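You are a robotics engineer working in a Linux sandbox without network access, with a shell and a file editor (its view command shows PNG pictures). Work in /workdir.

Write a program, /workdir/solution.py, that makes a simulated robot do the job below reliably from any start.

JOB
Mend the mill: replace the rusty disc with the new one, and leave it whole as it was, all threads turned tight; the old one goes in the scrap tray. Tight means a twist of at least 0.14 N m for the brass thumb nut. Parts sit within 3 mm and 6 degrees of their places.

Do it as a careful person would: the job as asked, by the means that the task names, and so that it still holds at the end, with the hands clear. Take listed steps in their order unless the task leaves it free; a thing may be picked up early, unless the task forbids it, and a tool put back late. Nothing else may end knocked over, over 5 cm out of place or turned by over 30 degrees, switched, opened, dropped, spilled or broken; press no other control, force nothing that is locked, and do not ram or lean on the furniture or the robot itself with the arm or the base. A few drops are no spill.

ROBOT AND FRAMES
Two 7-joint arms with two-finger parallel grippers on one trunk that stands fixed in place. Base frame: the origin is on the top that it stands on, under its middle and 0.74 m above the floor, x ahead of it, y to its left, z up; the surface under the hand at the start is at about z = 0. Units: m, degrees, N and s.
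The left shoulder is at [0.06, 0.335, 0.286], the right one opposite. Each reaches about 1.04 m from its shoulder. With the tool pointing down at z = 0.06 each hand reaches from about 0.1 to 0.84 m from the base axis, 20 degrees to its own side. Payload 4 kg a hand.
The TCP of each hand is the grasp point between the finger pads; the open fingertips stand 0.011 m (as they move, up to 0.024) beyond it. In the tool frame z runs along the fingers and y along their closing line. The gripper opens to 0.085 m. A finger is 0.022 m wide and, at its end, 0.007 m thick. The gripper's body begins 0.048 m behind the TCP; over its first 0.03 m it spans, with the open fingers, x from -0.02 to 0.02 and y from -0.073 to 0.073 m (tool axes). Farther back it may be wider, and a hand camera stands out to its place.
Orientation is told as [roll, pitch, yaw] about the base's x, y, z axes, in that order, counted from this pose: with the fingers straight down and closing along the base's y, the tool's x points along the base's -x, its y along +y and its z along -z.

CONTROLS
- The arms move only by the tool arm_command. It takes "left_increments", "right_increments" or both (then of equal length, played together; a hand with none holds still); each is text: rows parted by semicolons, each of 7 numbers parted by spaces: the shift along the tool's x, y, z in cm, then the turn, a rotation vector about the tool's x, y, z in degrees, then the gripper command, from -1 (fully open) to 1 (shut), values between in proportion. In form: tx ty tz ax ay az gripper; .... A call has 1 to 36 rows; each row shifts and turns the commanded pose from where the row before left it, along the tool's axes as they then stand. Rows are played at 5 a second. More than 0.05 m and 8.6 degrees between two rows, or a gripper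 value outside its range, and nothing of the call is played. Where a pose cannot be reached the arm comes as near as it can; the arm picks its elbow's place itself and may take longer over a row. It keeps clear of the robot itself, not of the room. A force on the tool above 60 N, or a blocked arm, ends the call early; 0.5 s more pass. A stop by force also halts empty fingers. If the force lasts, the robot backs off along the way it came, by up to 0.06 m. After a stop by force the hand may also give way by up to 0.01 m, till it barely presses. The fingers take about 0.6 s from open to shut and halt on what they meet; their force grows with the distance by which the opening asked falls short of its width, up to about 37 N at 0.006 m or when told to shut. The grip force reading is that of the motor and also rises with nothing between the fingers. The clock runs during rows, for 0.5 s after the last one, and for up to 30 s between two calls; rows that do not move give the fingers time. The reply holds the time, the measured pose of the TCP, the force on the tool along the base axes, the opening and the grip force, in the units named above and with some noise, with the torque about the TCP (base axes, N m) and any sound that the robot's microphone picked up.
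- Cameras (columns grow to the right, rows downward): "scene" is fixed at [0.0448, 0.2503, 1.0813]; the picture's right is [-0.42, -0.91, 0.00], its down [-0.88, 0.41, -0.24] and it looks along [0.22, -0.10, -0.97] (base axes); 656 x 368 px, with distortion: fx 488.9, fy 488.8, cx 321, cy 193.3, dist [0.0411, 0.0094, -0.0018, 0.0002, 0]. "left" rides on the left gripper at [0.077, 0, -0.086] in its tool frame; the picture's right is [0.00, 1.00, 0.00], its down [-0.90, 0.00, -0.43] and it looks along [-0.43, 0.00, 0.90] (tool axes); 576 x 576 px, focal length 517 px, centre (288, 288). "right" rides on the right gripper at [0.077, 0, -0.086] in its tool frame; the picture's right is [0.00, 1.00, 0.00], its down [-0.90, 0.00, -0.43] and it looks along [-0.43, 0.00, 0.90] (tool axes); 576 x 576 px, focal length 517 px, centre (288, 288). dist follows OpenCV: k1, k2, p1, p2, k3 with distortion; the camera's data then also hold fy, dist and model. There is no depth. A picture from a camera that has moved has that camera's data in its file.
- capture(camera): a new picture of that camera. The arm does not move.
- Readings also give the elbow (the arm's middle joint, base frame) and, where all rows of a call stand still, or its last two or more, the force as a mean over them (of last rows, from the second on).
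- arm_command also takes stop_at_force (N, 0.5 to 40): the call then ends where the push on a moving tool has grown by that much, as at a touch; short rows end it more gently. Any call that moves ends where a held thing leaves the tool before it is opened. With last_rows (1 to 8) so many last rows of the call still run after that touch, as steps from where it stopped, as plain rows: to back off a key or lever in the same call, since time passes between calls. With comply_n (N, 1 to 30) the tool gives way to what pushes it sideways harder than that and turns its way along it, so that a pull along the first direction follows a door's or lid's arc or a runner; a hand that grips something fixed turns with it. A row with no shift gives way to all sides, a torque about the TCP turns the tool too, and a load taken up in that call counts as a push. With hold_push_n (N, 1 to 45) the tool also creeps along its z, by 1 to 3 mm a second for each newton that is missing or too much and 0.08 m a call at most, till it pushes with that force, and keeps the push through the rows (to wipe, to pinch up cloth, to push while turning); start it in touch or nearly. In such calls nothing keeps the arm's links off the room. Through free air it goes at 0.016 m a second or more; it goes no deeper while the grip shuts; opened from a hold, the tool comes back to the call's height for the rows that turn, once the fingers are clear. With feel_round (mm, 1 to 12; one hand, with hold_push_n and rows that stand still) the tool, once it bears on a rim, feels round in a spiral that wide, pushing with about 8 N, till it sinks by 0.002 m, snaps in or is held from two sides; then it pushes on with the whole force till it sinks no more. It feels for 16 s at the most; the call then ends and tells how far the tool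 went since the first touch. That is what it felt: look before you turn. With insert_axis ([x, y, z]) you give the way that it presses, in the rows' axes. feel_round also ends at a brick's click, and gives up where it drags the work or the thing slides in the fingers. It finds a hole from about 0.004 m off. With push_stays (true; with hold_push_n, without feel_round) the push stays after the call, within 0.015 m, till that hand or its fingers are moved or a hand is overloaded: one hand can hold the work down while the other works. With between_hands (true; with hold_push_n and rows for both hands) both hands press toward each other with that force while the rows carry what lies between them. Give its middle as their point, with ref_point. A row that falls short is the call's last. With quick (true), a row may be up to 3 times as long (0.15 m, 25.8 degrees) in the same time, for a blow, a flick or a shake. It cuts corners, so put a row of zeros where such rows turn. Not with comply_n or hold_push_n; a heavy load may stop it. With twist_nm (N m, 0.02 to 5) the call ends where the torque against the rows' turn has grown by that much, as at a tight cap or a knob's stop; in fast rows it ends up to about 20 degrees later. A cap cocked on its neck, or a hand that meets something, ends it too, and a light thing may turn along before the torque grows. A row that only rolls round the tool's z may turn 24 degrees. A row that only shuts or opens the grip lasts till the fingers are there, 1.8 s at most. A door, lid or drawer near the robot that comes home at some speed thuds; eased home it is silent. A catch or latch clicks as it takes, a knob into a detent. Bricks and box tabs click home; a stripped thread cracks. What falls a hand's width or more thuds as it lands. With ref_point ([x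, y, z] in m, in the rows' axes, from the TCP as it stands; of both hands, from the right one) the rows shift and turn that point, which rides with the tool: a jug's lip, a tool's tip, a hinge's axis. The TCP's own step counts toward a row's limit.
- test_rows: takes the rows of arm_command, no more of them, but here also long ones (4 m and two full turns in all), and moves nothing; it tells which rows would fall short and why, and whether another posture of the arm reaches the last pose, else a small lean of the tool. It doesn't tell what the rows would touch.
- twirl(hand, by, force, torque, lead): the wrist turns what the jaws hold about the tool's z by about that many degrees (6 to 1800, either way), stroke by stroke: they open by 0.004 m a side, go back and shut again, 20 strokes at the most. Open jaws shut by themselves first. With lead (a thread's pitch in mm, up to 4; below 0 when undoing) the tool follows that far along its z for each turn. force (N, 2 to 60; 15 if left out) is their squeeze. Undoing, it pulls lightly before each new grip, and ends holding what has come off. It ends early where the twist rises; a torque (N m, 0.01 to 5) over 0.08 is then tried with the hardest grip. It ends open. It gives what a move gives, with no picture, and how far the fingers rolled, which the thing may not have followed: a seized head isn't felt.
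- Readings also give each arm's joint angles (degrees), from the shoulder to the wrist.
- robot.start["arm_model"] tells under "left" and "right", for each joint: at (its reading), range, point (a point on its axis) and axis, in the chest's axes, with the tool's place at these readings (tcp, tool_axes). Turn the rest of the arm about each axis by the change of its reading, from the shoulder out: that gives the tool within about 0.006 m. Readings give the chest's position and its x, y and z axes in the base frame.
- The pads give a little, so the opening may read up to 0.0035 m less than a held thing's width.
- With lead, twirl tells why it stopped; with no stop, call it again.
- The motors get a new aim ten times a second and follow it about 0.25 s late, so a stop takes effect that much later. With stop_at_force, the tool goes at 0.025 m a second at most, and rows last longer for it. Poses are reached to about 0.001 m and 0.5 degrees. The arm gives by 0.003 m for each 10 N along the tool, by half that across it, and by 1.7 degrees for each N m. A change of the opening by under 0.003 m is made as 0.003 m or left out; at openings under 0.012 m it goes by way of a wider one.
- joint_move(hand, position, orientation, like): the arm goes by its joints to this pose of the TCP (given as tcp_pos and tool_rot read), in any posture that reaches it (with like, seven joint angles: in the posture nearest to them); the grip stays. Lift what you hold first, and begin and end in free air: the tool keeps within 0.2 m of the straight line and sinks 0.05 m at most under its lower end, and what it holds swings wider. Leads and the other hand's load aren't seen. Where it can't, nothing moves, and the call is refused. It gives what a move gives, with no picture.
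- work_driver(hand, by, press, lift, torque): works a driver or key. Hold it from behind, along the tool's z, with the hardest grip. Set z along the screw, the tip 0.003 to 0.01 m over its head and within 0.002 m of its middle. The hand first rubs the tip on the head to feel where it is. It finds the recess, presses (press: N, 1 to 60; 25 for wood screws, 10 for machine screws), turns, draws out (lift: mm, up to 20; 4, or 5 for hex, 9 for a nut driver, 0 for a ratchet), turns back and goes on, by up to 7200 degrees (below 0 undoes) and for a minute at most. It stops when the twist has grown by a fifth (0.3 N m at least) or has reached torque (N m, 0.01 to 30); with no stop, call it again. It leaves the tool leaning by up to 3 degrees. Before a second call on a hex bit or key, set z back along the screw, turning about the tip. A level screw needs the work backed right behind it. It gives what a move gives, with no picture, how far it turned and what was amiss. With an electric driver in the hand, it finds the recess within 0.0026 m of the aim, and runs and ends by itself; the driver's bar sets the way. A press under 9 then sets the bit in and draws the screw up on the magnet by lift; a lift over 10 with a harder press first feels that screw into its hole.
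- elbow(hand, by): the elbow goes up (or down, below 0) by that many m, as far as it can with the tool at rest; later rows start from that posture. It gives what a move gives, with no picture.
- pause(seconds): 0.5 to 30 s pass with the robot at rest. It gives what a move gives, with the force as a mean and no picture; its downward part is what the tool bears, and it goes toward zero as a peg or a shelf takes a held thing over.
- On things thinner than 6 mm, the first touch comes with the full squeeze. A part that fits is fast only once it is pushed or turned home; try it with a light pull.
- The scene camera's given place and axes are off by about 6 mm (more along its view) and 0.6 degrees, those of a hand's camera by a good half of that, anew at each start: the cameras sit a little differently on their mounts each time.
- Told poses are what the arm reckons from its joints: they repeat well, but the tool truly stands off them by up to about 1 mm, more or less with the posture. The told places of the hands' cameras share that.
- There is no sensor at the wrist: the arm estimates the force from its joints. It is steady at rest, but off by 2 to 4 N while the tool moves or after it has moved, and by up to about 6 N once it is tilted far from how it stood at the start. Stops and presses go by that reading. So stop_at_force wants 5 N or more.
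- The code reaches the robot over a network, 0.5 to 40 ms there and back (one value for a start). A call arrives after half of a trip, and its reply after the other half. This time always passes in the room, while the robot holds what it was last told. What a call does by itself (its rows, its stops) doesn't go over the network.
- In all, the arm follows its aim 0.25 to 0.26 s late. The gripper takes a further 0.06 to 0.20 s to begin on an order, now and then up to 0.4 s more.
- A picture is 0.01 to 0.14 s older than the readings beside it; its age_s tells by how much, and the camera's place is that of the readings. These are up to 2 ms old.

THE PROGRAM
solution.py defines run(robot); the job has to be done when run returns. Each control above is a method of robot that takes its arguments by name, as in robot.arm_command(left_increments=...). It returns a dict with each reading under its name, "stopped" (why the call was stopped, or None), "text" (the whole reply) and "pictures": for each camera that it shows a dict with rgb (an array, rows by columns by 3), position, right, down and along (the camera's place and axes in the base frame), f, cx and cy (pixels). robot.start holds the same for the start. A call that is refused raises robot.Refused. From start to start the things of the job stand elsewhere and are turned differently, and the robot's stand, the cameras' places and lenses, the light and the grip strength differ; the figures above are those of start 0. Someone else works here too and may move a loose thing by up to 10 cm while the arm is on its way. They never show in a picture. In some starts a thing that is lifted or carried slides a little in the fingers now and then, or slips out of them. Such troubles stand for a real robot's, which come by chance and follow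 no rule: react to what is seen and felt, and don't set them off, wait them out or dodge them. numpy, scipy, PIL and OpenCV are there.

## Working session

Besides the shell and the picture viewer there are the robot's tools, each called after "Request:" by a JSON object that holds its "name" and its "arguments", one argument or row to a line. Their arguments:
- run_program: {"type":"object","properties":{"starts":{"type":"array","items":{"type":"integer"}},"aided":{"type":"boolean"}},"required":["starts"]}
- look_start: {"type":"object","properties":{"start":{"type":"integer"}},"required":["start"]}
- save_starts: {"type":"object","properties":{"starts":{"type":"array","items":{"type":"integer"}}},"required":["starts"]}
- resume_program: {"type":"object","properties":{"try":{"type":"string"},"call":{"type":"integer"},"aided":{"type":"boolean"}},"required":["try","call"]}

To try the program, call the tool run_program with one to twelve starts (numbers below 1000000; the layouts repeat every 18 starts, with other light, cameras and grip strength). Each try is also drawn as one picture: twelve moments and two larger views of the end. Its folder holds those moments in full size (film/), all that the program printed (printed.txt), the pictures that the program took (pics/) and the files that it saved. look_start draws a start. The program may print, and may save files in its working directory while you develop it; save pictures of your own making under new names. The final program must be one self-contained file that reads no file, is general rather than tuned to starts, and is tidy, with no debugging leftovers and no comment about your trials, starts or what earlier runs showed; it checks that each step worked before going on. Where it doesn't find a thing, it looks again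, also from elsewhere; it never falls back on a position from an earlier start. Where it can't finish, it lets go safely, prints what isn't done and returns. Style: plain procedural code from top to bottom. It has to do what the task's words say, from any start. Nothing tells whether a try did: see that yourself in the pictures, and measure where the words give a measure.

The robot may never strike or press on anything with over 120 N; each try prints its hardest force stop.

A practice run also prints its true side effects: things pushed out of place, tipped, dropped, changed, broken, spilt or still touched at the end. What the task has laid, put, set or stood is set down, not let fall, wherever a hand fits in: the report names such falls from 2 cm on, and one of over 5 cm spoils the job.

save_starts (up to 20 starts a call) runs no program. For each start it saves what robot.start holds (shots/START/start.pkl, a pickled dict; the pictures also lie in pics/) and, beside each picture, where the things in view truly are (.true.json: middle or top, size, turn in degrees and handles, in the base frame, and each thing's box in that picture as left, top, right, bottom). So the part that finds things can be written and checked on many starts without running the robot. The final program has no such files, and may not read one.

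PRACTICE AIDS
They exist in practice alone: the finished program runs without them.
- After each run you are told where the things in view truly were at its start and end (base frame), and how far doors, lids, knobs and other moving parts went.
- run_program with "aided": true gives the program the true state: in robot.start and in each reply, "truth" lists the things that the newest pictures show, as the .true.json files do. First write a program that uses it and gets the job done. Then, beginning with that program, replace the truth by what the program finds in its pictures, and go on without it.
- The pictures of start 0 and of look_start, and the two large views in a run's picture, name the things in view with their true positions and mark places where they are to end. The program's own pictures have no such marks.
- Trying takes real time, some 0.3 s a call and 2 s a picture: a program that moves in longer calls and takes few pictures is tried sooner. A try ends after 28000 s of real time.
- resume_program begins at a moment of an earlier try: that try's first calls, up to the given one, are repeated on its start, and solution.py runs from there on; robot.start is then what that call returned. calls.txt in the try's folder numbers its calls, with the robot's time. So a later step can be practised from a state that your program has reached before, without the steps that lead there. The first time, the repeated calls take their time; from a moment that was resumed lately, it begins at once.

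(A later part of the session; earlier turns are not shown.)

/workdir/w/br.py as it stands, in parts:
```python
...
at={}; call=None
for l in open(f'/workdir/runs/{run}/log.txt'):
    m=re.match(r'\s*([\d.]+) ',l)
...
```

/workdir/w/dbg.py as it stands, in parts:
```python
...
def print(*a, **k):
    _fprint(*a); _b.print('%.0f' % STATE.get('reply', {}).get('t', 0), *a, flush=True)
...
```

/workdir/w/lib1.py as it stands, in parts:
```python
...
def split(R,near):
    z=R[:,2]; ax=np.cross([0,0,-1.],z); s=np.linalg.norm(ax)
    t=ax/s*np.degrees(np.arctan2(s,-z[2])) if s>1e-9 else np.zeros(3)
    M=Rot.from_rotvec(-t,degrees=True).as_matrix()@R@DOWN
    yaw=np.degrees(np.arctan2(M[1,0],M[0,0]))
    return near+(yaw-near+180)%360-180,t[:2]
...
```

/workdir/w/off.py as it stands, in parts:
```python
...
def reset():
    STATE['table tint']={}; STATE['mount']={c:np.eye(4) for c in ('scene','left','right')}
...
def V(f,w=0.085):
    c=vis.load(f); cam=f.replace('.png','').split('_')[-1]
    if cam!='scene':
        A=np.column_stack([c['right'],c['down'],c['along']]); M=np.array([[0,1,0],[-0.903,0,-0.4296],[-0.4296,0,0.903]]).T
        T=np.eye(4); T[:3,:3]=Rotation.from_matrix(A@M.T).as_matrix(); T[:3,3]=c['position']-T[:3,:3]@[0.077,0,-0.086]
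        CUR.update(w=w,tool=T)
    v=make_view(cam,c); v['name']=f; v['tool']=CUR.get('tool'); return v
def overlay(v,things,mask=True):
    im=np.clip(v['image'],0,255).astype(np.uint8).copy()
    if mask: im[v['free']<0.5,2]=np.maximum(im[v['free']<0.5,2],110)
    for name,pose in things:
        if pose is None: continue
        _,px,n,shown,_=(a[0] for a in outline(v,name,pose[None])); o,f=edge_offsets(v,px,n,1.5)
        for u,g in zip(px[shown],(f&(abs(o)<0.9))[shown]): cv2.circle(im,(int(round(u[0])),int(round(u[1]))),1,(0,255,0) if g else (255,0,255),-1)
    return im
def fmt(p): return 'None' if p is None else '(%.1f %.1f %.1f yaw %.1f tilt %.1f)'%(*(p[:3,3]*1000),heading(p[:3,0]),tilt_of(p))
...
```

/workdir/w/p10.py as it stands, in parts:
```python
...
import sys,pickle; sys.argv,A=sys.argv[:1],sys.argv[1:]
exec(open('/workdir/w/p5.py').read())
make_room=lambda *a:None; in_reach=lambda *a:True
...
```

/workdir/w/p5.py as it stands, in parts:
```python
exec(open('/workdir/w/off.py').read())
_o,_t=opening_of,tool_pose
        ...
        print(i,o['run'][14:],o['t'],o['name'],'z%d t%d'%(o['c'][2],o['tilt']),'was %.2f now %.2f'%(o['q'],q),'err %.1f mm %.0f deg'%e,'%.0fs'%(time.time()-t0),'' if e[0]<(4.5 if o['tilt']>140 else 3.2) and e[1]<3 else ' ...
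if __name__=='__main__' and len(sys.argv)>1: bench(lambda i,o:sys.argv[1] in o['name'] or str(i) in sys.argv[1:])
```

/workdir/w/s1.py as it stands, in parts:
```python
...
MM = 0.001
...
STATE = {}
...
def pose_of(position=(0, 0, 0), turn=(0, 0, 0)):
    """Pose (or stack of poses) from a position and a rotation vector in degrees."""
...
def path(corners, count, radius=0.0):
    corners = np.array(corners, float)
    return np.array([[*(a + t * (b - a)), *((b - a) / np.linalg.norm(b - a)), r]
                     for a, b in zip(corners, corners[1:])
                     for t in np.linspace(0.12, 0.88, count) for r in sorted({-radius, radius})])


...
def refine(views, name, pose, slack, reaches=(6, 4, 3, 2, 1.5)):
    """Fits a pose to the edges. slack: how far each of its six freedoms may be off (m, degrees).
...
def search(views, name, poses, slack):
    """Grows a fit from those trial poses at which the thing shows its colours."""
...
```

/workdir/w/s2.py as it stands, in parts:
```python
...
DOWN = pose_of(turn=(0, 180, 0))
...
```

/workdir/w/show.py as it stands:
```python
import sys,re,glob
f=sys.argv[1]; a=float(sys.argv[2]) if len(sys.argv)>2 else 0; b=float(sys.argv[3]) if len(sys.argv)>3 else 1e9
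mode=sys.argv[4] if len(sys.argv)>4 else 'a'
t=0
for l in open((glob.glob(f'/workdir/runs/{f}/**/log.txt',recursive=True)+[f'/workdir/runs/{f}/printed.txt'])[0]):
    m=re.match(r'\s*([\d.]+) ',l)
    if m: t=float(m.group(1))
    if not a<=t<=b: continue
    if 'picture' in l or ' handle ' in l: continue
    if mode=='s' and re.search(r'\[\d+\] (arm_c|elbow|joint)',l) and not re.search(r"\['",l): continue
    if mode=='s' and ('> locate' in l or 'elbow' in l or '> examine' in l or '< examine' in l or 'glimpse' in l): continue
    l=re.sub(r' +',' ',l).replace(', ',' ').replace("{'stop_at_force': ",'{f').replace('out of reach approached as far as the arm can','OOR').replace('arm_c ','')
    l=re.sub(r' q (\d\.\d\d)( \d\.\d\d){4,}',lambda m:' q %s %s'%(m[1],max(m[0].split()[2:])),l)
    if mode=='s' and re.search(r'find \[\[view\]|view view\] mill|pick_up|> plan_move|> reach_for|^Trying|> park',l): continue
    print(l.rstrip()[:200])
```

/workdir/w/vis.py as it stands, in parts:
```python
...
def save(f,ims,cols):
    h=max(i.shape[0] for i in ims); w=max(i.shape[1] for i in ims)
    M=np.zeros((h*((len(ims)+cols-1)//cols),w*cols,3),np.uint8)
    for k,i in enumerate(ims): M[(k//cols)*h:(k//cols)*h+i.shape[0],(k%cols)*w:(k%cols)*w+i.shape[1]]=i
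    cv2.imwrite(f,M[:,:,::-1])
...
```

```bash
cd /workdir && python3 w/show.py 049_start1 500 600 a | cut -c1-330; echo; python3 w/show.py 049_start16 560 602 a | cut -c1-330
```

```text
 503.3 [203] joint r 1 [399.6 -59.1 129.9] [-0.2 -0.2 -135.1] F [-2.0 -1.1 3.2] Tz -0.27 w 0.0851 q [39 29 1 103 -1 47 7] e [222 -205 653]
 504.4 [204] r 1 [399.7 -59.2 129.6] [-0.2 -0.2 -135.1] F [-2.1 -1.1 2.9] Tz -0.27 w 0.0425 q [39 29 1 103 -1 47 7] e [222 -204 653]
 505.4 [205] r 2 {f10} [399.7 -59.1 129.7] [-0.2 -0.2 -135.1] F [-2.1 -1.1 3.0] Tz -0.28 w 0.0425 q [39 29 1 103 -1 47 7] e [222 -204 653]
 505.4 - track [view new disc 0.25] = True (399.5 -59.6 0.0 y-135.0 t0.0) q 0.96 TRUE c(400 -60 25) y152.0 t0 z[0.0 0.05]
 509.5 [207] r 18 {f10} [399.6 -59.5 49.5] [-0.2 -0.2 -135.1] F [-0.7 -0.8 1.0] Tz 0.03 w 0.0425 q [38 37 0 107 -1 34 7] e [264 -172 617]
 509.5 - track [view new disc 0.25] = True (399.7 -59.6 0.0 y-135.0 t0.0) q 0.81 TRUE c(400 -60 25) y152.0 t0 z[0.0 0.05]
 510.5 [209] r 2 {f10} [399.7 -59.4 49.8] [-0.2 -0.2 -135.1] F [-0.7 -0.8 1.0] Tz 0.03 w 0.0425 q [38 37 0 107 -1 34 7] e [264 -172 619]
 511.6 [210] r 1 [399.6 -59.5 49.7] [-0.1 -0.2 -135.1] F [-1.0 -0.9 0.9] Tz 0.02 w 0.0167 q [39 37 0 107 -1 34 7] e [264 -172 618]
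 511.6 < pick_up = mill
 511.6 > locate [mill]
 511.6 > set_down [mill]
 515.0 [211] r 14 {f10} [399.8 -59.2 111.7] [-0.2 -0.2 -135.1] F [-0.6 -0.8 -1.4] Tz -0.37 w 0.0167 q [38 30 0 104 0 44 7] e [231 -199 646]
 515.7 [212] joint r 1 [399.7 -59.4 111.4] [-0.2 -0.2 -135.1] F [-0.6 -0.8 -1.3] Tz -0.36 w 0.0167 q [38 31 0 104 0 44 7] e [231 -199 646]
 515.7 - measure_load [view new disc] = None (399.0 -58.9 61.7 y-134.7 t0.2) held(-0.0 -0.7 49.7 y179.6 t179.9) q 0.79 0.92 TRUE c(399 -59 87) y155.0 t0 z[0.062 0.112]
 520.1 [214] r 15 {f10} [399.4 -59.5 180.2] [-0.2 -0.2 -135.1] F [-0.6 0.7 0.6] Tz -0.19 w 0.0167 q [38 24 0 99 0 55 7] e [201 -223 667]
 521.9 [215] joint r 1 [327.2 140.8 179.4] [0.1 -0.3 -117.5] F [-3.3 -1.1 1.1] Tz -0.24 w 0.0167 q [60 37 0 76 0 65 2] e [190 -109 619]
 521.9 - measure_load [view new disc] = None (327.6 141.9 114.3 y-117.7 t10.9) held(1.5 -0.2 65.1 y-179.8 t168.8) q 0.16 0.41 TRUE c(327 140 151) y174.0 t0 z[0.126 0.176]
 521.9 - track [view mill 0.45] = True (326.7 140.8 0.0 y-72.3 t0.0) q 0.99 TRUE c(317 184 59) y-72.0 t0 z[0.0 0.118]
 524.1 [217] r 4 {f10} [332.8 150.4 186.7] [-0.6 -11.0 -117.1] F [-3.8 -1.2 -0.3] Tz -0.1 w 0.0167 q [60 47 0 58 0 85 2] e [217 -65 573]
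 526.8 [218] r 27 {f6} [332.0 149.4 161.6] [-0.6 -11.1 -117.1] F [-1.5 -2.7 1.4] Tz 0.04 w 0.0165 q [60 48 0 60 0 82 2] e [219 -60 567] ['stopped in row 11 (right hand): the force on the tool changed 
 529.0 [219] r 8 {f10} [332.4 150.8 194.4] [-0.6 -10.9 -117.1] F [-0.6 -0.3 0.8] Tz -0.16 w 0.0165 q [60 46 0 57 0 86 2] e [216 -66 574]
 529.7 [220] joint r 1 [332.4 150.8 194.2] [-0.6 -11.0 -117.1] F [-0.5 -0.4 0.7] Tz -0.15 w 0.0165 q [60 46 0 57 0 86 2] e [216 -66 573]
 529.7 - measure_load [view new disc] = None (326.1 141.4 130.9 y-116.8 t0.3) held(1.0 -0.7 64.3 y179.5 t169.3) q 0.35 0.41 TRUE c(329 145 164) y175.0 t12 z[0.125 0.203]
 529.7 - track [view mill 0.45] = True (326.8 140.8 0.0 y-72.3 t0.0) q 0.94 TRUE c(317 184 59) y-72.0 t0 z[0.0 0.118]
 531.6 [222] r 3 {f10} [333.1 150.2 186.2] [-0.6 -10.9 -117.6] F [-2.3 -1.2 0.0] Tz 0.06 w 0.0165 q [60 47 0 58 0 85 2] e [217 -66 573]
 534.3 [223] r 27 {f6} [332.4 149.5 161.7] [-0.6 -11.1 -117.6] F [-4.6 -1.3 2.8] Tz -0.02 w 0.0165 q [60 48 0 60 0 82 2] e [221 -61 565] ['stopped in row 11 (right hand): the force on the tool changed
 536.6 [224] r 8 {f10} [332.6 149.6 193.2] [-0.4 -10.7 -117.6] F [0.1 -0.5 -0.6] Tz -0.23 w 0.0165 q [60 46 0 58 0 86 2] e [216 -68 576]
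 537.4 [225] joint r 1 [332.8 149.6 193.5] [-0.4 -10.7 -117.6] F [-0.2 -0.3 -0.5] Tz -0.22 w 0.0165 q [60 46 0 58 0 86 2] e [216 -68 576]
 537.4 - measure_load [view new disc] = None (329.5 140.8 129.0 y-114.8 t37.3) held(2.8 1.6 65.1 y176.3 t132.0) q 0.37 0.42 TRUE c(330 144 163) y174.0 t12 z[0.124 0.202]
 537.4 - track [view mill 0.45] = True (326.8 140.6 0.0 y-72.3 t0.0) q 0.95 TRUE c(317 184 59) y-72.0 t0 z[0.0 0.118]
 539.6 [227] r 10 {f10} [338.5 160.7 181.8] [-0.5 -26.0 -118.7] F [-1.5 -0.4 -0.2] Tz -0.11 w 0.0165 q [60 66 0 22 0 117 1] e [255 2 454] ['right hand OOR: row 5 (row 5: joint 6 at its end (1 is at th
 539.6 > recover [new disc the right hand was held up on its way]
Trying again: the right hand was held up on its way.
 539.6 > locate [mill]
 539.6 > locate [mill]
 539.6 > set_down [mill]
 541.6 [228] r 7 {f10} [338.2 160.8 209.9] [-0.5 -20.2 -118.2] F [-0.6 -1.5 -0.9] Tz -0.17 w 0.0165 q [60 58 0 33 0 108 1] e [241 -22 509]
 542.7 [229] joint r 1 [336.8 159.1 209.6] [-0.2 -24.3 -118.3] F [-2.8 -1.3 0.3] Tz 0.09 w 0.0165 q [59 63 -8 23 6 117 0] e [258 -9 475]
 542.7 - measure_load [view new disc] = None (325.3 139.0 149.4 y-115.3 t22.6) held(3.6 -0.4 64.4 y175.7 t133.1) q 0.38 0.42 TRUE c(330 148 181) y172.0 t26 z[0.129 0.234]
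 542.7 > recover [new disc the new disc cannot be set on the mill in this grip]
Trying again: the new disc cannot be set on the mill in this grip.
 542.7 > locate [mill]
 542.7 > locate [table]
 542.7 > set_down [table]
 544.4 [231] joint r 1 [336.9 159.1 210.3] [-0.2 -24.3 -118.2] F [-1.2 -1.3 -1.4] Tz 0.03 w 0.0165 q [59 63 -8 23 6 117 0] e [258 -9 475]
 544.4 - measure_load [view new disc] = None (324.2 138.0 149.4 y-115.1 t22.6) held(2.6 -1.0 65.6 y175.5 t133.1) q 0.42 0.45 TRUE c(331 148 182) y172.0 t25 z[0.13 0.234]
 547.6 [233] joint r 1 [469.6 62.1 209.4] [10.9 -32.8 -104.1] F [-1.3 -1.2 -0.4] Tz -0.01 w 0.0165 q [54 63 -1 29 24 113 28] e [280 -26 475]
 550.1 [234] joint r 1 [559.3 -58.5 209.1] [0.3 -46.7 -63.5] F [-1.7 1.5 -0.4] Tz -0.09 w 0.0165 q [49 51 -1 62 42 89 57] e [278 -84 547]
 550.1 - measure_load [view new disc] = None (579.2 -100.0 162.2 y-60.2 t0.2) held(2.6 -1.0 65.6 y175.5 t133.1) q 0.36 0.34 TRUE c(570 -79 188) y-138.0 t48 z[0.121 0.256]
 557.4 [236] r 33 {f10} [560.6 -58.6 76.5] [0.3 -46.7 -63.5] F [-1.7 -1.7 0.6] Tz 0.25 w 0.0165 q [49 61 0 66 43 78 47] e [305 -51 484] ['stopped in row 29 (right hand): the force on the tool changed 
 557.4 > recover [new disc the right hand was held up on its way]
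Trying again: the right hand was held up on its way.
 557.4 > locate [mill]
 557.4 > locate [table]
 557.4 > set_down [table]
 559.6 [237] r 8 {f10} [559.3 -58.3 110.0] [0.3 -46.7 -63.5] F [-2.1 0.0 -1.9] Tz -0.1 w 0.0165 q [49 58 0 66 43 80 49] e [297 -59 502]
 560.3 [238] joint r 1 [560.9 -58.5 109.3] [0.3 -46.7 -63.5] F [-1.7 0.2 -1.4] Tz -0.05 w 0.0165 q [49 59 0 65 43 80 49] e [298 -59 502]
 560.3 - measure_load [view new disc] = None (580.8 -100.0 62.4 y-60.2 t0.2) held(2.6 -1.0 65.6 y175.5 t133.1) q 0.34 0.32 TRUE c(571 -79 88) y-138.0 t47 z[0.021 0.156]
 563.3 [240] r 7 {f10} [560.7 -58.7 139.1] [0.3 -46.7 -63.5] F [-0.3 -1.2 -0.2] Tz -0.12 w 0.0165 q [49 56 0 65 43 83 51] e [293 -67 518]
 565.7 [241] joint r 1 [518.4 -129.2 139.7] [4.0 -29.6 -124.4] F [-2.0 -0.5 -2.2] Tz 0.04 w 0.0165 q [33 53 1 60 14 92 21] e [347 -149 534]
 568.3 [242] joint r 1 [518.3 -130.3 138.8] [-4.1 -30.2 178.4] F [-0.1 0.8 1.0] Tz -0.04 w 0.0165 q [15 55 0 57 -12 95 -16] e [394 -240 524]
 570.8 [243] joint r 1 [600.2 -141.8 138.4] [0.3 -46.7 116.4] F [-0.4 -0.1 1.1] Tz -0.18 w 0.0165 q [0 59 2 58 -41 89 -50] e [424 -337 497]
 570.8 - measure_load [view new disc] = None (583.9 -108.2 95.2 y120.8 t37.5) held(5.8 -0.6 56.8 y176.5 t170.8) q 0.16 0.59 TRUE c(591 -122 115) y44.0 t39 z[0.053 0.178]
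 576.0 [245] r 19 {f10} [580.8 -103.3 62.5] [-0.3 -9.0 116.7] F [-0.1 -1.0 2.8] Tz -0.15 w 0.0165 q [27 50 16 78 -25 57 -64] e [351 -187 553]
 577.4 [246] r 4 {f6} [580.8 -102.2 56.4] [-0.2 -8.9 116.6] F [-2.8 -0.1 6.8] Tz -0.15 w 0.0165 q [27 50 16 78 -25 56 -65] e [353 -184 551]
 578.9 [247] r 1 [580.7 -102.4 56.3] [-0.3 -9.0 116.7] F [-1.9 -0.6 2.1] Tz -0.11 w 0.042 q [27 50 16 78 -25 56 -64] e [352 -185 550]
 583.0 [248] r 18 {f10} [586.3 -114.7 131.9] [-0.3 -9.0 116.7] F [-1.4 -0.6 2.2] Tz -0.21 w 0.042 q [26 45 17 74 -23 66 -66] e [330 -201 582]
 583.0 - track [view new disc] = True (579.6 -99.6 0.0 y120.0 t0.0) q 0.92 TRUE c(580 -100 25) y49.0 t0 z[0.0 0.05]
 583.0 > locate [mill]
 583.0 > locate [mill]
 583.0 > locate [new disc]
 583.0 > pick_up [new disc mill]
 583.0 > plan_move [new disc mill]
 583.0 < plan_move = [right (-0.0 0.0 49.7 y180.0 t180.0) mill False 0.353 (326.8 140.6 50.0 y-117.3 t0.0)]
 583.0 > reach_for [right new disc (-0.0 0.0 49.7 y180.0 t180.0)]
 588.3 [251] joint r 1 [579.6 -99.3 130.0] [0.0 -0.1 -149.8] F [-1.5 -0.1 0.2] Tz -0.15 w 0.042 q [23 44 -1 74 1 61 5] e [331 -220 589]
 589.3 [252] r 2 {f10} [579.6 -99.5 129.7] [0.0 -0.1 -149.9] F [-1.5 -0.3 0.2] Tz -0.16 w 0.042 q [23 44 -1 74 1 61 5] e [330 -220 588]
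 589.3 - track [view new disc 0.25] = True (579.7 -99.6 0.0 y-150.0 t0.0) q 0.94 TRUE c(580 -100 25) y49.0 t0 z[0.0 0.05]
 593.4 [254] r 18 {f10} [579.3 -99.3 49.4] [0.0 -0.1 -149.9] F [0.0 -2.7 1.9] Tz 0.02 w 0.042 q [23 50 -1 78 1 51 5] e [359 -208 555]
 593.4 - track [view new disc 0.25] = True (579.8 -99.6 0.0 y-150.0 t0.0) q 0.80 TRUE c(580 -100 25) y49.0 t0 z[0.0 0.05]
 594.4 [256] r 2 {f10} [579.5 -99.2 49.7] [0.0 -0.1 -149.9] F [-0.1 -2.6 1.9] Tz 0.03 w 0.042 q [23 50 -1 78 1 51 5] e [359 -208 555]
 595.5 [257] r 1 [579.3 -99.3 49.6] [0.1 -0.1 -149.9] F [-0.1 -2.8 2.1] Tz -0.01 w 0.0167 q [23 50 -1 78 1 51 5] e [359 -208 555]
 595.5 < pick_up = mill
 595.5 > locate [mill]
 595.5 > set_down [mill]
 598.9 [258] r 14 {f10} [579.5 -99.3 111.7] [0.0 -0.1 -149.9] F [0.4 1.3 -0.3] Tz -0.31 w 0.0167 q [23 45 -1 75 1 59 5] e [337 -218 581]
 599.6 [259] joint r 1 [579.4 -99.5 111.9] [0.0 -0.1 -149.9] F [-1.3 -0.1 0.9] Tz -0.28 w 0.0167 q [23 45 0 75 0 59 6] e [335 -215 581]
 599.6 - measure_load [view new disc] = None (579.1 -99.0 62.1 y-148.8 t0.2) held(0.1 -0.5 49.8 y178.9 t179.9) q 0.78 0.88 TRUE c(579 -100 87) y50.0 t0 z[0.062 0.112]

 574.0 [189] joint l 1 [345.7 164.0 204.5] [15.5 -11.0 145.6] F [2.8 2.3 0.1] Tz -0.01 w 0.0852 q [17 20 -1 105 -12 69 19] e [200 290 680]
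 581.1 [190] joint l 1 [375.3 180.8 178.9] [-0.7 37.9 39.0] F [1.9 2.1 -0.3] Tz -0.06 w 0.0852 q [2 33 -1 99 -25 77 149] e [290 326 637]
 582.2 [191] l 1 [375.3 180.8 178.8] [-0.7 37.9 39.0] F [1.9 2.0 -0.2] Tz -0.08 w 0.0424 q [2 33 -1 99 -25 77 149] e [290 326 637]
 584.5 [192] l 9 {f10} [375.5 180.7 140.1] [-0.7 37.9 39.0] F [1.5 2.2 0.8] Tz 0.11 w 0.0424 q [1 37 -2 101 -25 72 151] e [315 326 621]
 584.5 - track [view nut 0.25] = True (330.9 143.0 68.4 y-140.4 t179.4) q 0.79 TRUE c(331 143 62) y-4.0 t180 z[0.053 0.071]
 588.7 [194] l 18 {f10} [339.6 149.9 78.4] [-0.4 36.6 39.2] F [3.1 3.6 7.1] Tz 0.05 w 0.0424 q [5 41 -3 110 -29 57 154] e [335 306 603]
 589.6 [195] l 2 [339.7 150.0 78.3] [-0.4 36.4 39.2] F [3.9 4.0 11.1] Tz -0.01 w 0.0424 q [6 41 -3 110 -29 57 154] e [334 307 603]
 590.5 [196] l 2 [339.9 149.9 78.2] [-0.6 36.3 39.2] F [5.0 7.8 16.0] Tz -0.02 w 0.0424 q [5 40 -3 110 -29 57 154] e [335 307 604]
 591.4 [197] l 2 [339.9 149.9 78.1] [-0.6 36.2 39.2] F [6.0 8.7 18.5] Tz -0.01 w 0.0424 q [5 40 -3 110 -29 57 154] e [334 307 604]
 592.3 [198] l 2 {f10} [339.9 149.9 78.1] [-0.6 36.2 39.2] F [6.0 8.6 18.5] Tz -0.03 w 0.0424 q [5 40 -3 110 -29 57 154] e [334 307 604]
 593.2 [199] l 2 [340.0 149.9 78.0] [-0.7 36.0 39.2] F [8.3 10.2 23.2] Tz -0.05 w 0.0424 q [5 40 -3 110 -29 57 154] e [334 307 605]
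 594.1 [200] l 2 [340.1 149.9 77.9] [-0.7 35.9 39.2] F [10.5 11.7 27.9] Tz -0.07 w 0.0424 q [6 40 -3 111 -29 57 154] e [333 307 604]
 595.0 [201] l 2 [340.1 149.9 77.9] [-0.7 35.8 39.2] F [11.6 12.5 30.7] Tz -0.11 w 0.0424 q [6 40 -3 111 -29 56 154] e [333 307 604]
 596.1 [202] l 1 [339.2 150.1 78.4] [-0.3 36.3 39.5] F [13.6 14.2 33.3] Tz -0.28 w 0.0292 q [6 40 -3 110 -29 57 153] e [333 307 604]
 596.1 < pick_up = table 15.3s
 596.1 > locate [table]
 596.1 > set_down [table]
 600.7 [203] l 20 {f10} [330.0 145.1 160.2] [-0.1 36.9 39.5] F [3.2 1.9 -3.4] Tz -0.1 w 0.0292 q [6 30 -3 108 -27 68 147] e [274 309 647]
 600.7 > recover [nut the left hand was held up on its way]
Trying again: the left hand was held up on its way.
 600.7 > locate [mill]
 600.7 > locate [table]
 600.7 > set_down [table]
 601.8 [204] l 3 {f10} [329.8 145.1 169.7] [-0.1 36.9 39.5] F [4.1 3.4 -2.0] Tz -0.04 w 0.0292 q [6 29 -3 108 -27 69 146] e [268 310 651]
```

```bash
cd /workdir && grep "calibrate" runs/049_start1/log.txt | cut -c1-200; cat > w/ml.py <<'E'
# ml.py RUN T HELD_Z : a picture of a load with the fit at several poses
exec(open('/workdir/w/p5.py').read().split("if __name__")[0])
import re
sys.path.insert(0,'/workdir/w'); from pic import pic
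def mount_of(run,cam):
    L=[l for l in open(f'/workdir/runs/{run}/log.txt')]; last=None
    for l in L:
        m=re.search(r'picture (left|right)',l)
        if m: last=m[1]
        m=re.search(r'calibrate .* = True \[(.*?)\] \[(.*?)\]',l)
        if m and last==cam: return pose_of(np.array(m[1].split(),float)/1000,np.array(m[2].split(),float))
def load_view(run,t,w):
    f=pic(run,t)[0]; cam=f.replace('.png','').split('_')[-1]; reset(); STATE['mount'][cam]=mount_of(run,cam); v=V(f,w)
    return v,dict(v,told=np.linalg.inv(v['tool'])@v['told'],maps={})
E
cat > /tmp/a.py <<'E'
exec(open('/workdir/w/ml.py').read())
ims=[]
for t in (515.7,521.9,529.7):
    v,u=load_view('049_start1',t,0.0167)
    for z in (49.7,52,53.4,55,58,62):
        p,q=refine([u],'new disc',pose_of([0,-0.0007,z*MM])@DOWN,[0.002,0.0003,0.002,.3,4,.3]); print(t,z,fmt(p),'%.2f'%q)
    ims.append(overlay(u,[('new disc',pose_of([0,-0.0007,0.0497 if t<520 else 0.0534])@DOWN)]))
vis.save('/tmp/m.png',ims,3)
E
python3 /tmp/a.py
```

```text
  77.5           - calibrate [[view view view view view view] arr(11200, 4, 4)] = True [ 0.39  0.19 -7.39] [0.15 0.39 0.22] 3.4s
 416.1         - calibrate [[view view view view view view] arr(11200, 4, 4)] = True [4.3  1.47 0.07] [0.17 0.24 0.14] 2.7s
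515.7 49.7 (-0.2 -0.4 50.6 yaw 180.0 tilt 179.9) 0.90
515.7 52 (-0.2 -0.4 50.7 yaw -180.0 tilt 179.8) 0.87
515.7 53.4 (-0.5 -0.7 53.4 yaw 180.0 tilt 179.0) 0.33
515.7 55 (-0.5 -0.7 55.3 yaw 180.0 tilt 179.5) 0.31
515.7 58 (-0.6 -0.7 58.4 yaw 180.0 tilt 179.2) 0.23
515.7 62 (-0.6 -0.7 62.1 yaw 180.0 tilt 179.8) 0.15
521.9 49.7 (0.3 -0.7 49.8 yaw -180.0 tilt 179.9) 0.18
521.9 52 (0.4 -0.6 53.3 yaw -180.0 tilt 178.7) 0.32
521.9 53.4 (0.3 -0.4 54.2 yaw 180.0 tilt 179.7) 0.85
521.9 55 (0.3 -0.3 54.3 yaw 180.0 tilt 179.7) 0.90
521.9 58 (-0.2 -0.7 57.5 yaw 180.0 tilt 179.2) 0.36
521.9 62 (-0.5 -0.8 62.6 yaw 180.0 tilt 179.4) 0.26
529.7 49.7 (0.2 -0.8 49.9 yaw 180.0 tilt 179.9) 0.19
529.7 52 (-0.3 -0.6 52.3 yaw -180.0 tilt 178.7) 0.32
529.7 53.4 (-0.2 -0.7 54.4 yaw 180.0 tilt 179.3) 0.33
529.7 55 (-0.2 -0.7 55.6 yaw -180.0 tilt 179.4) 0.41
529.7 58 (-0.6 -0.4 57.0 yaw -180.0 tilt 179.0) 0.74
529.7 62 (-0.8 -0.7 62.0 yaw -180.0 tilt 179.5) 0.26
```

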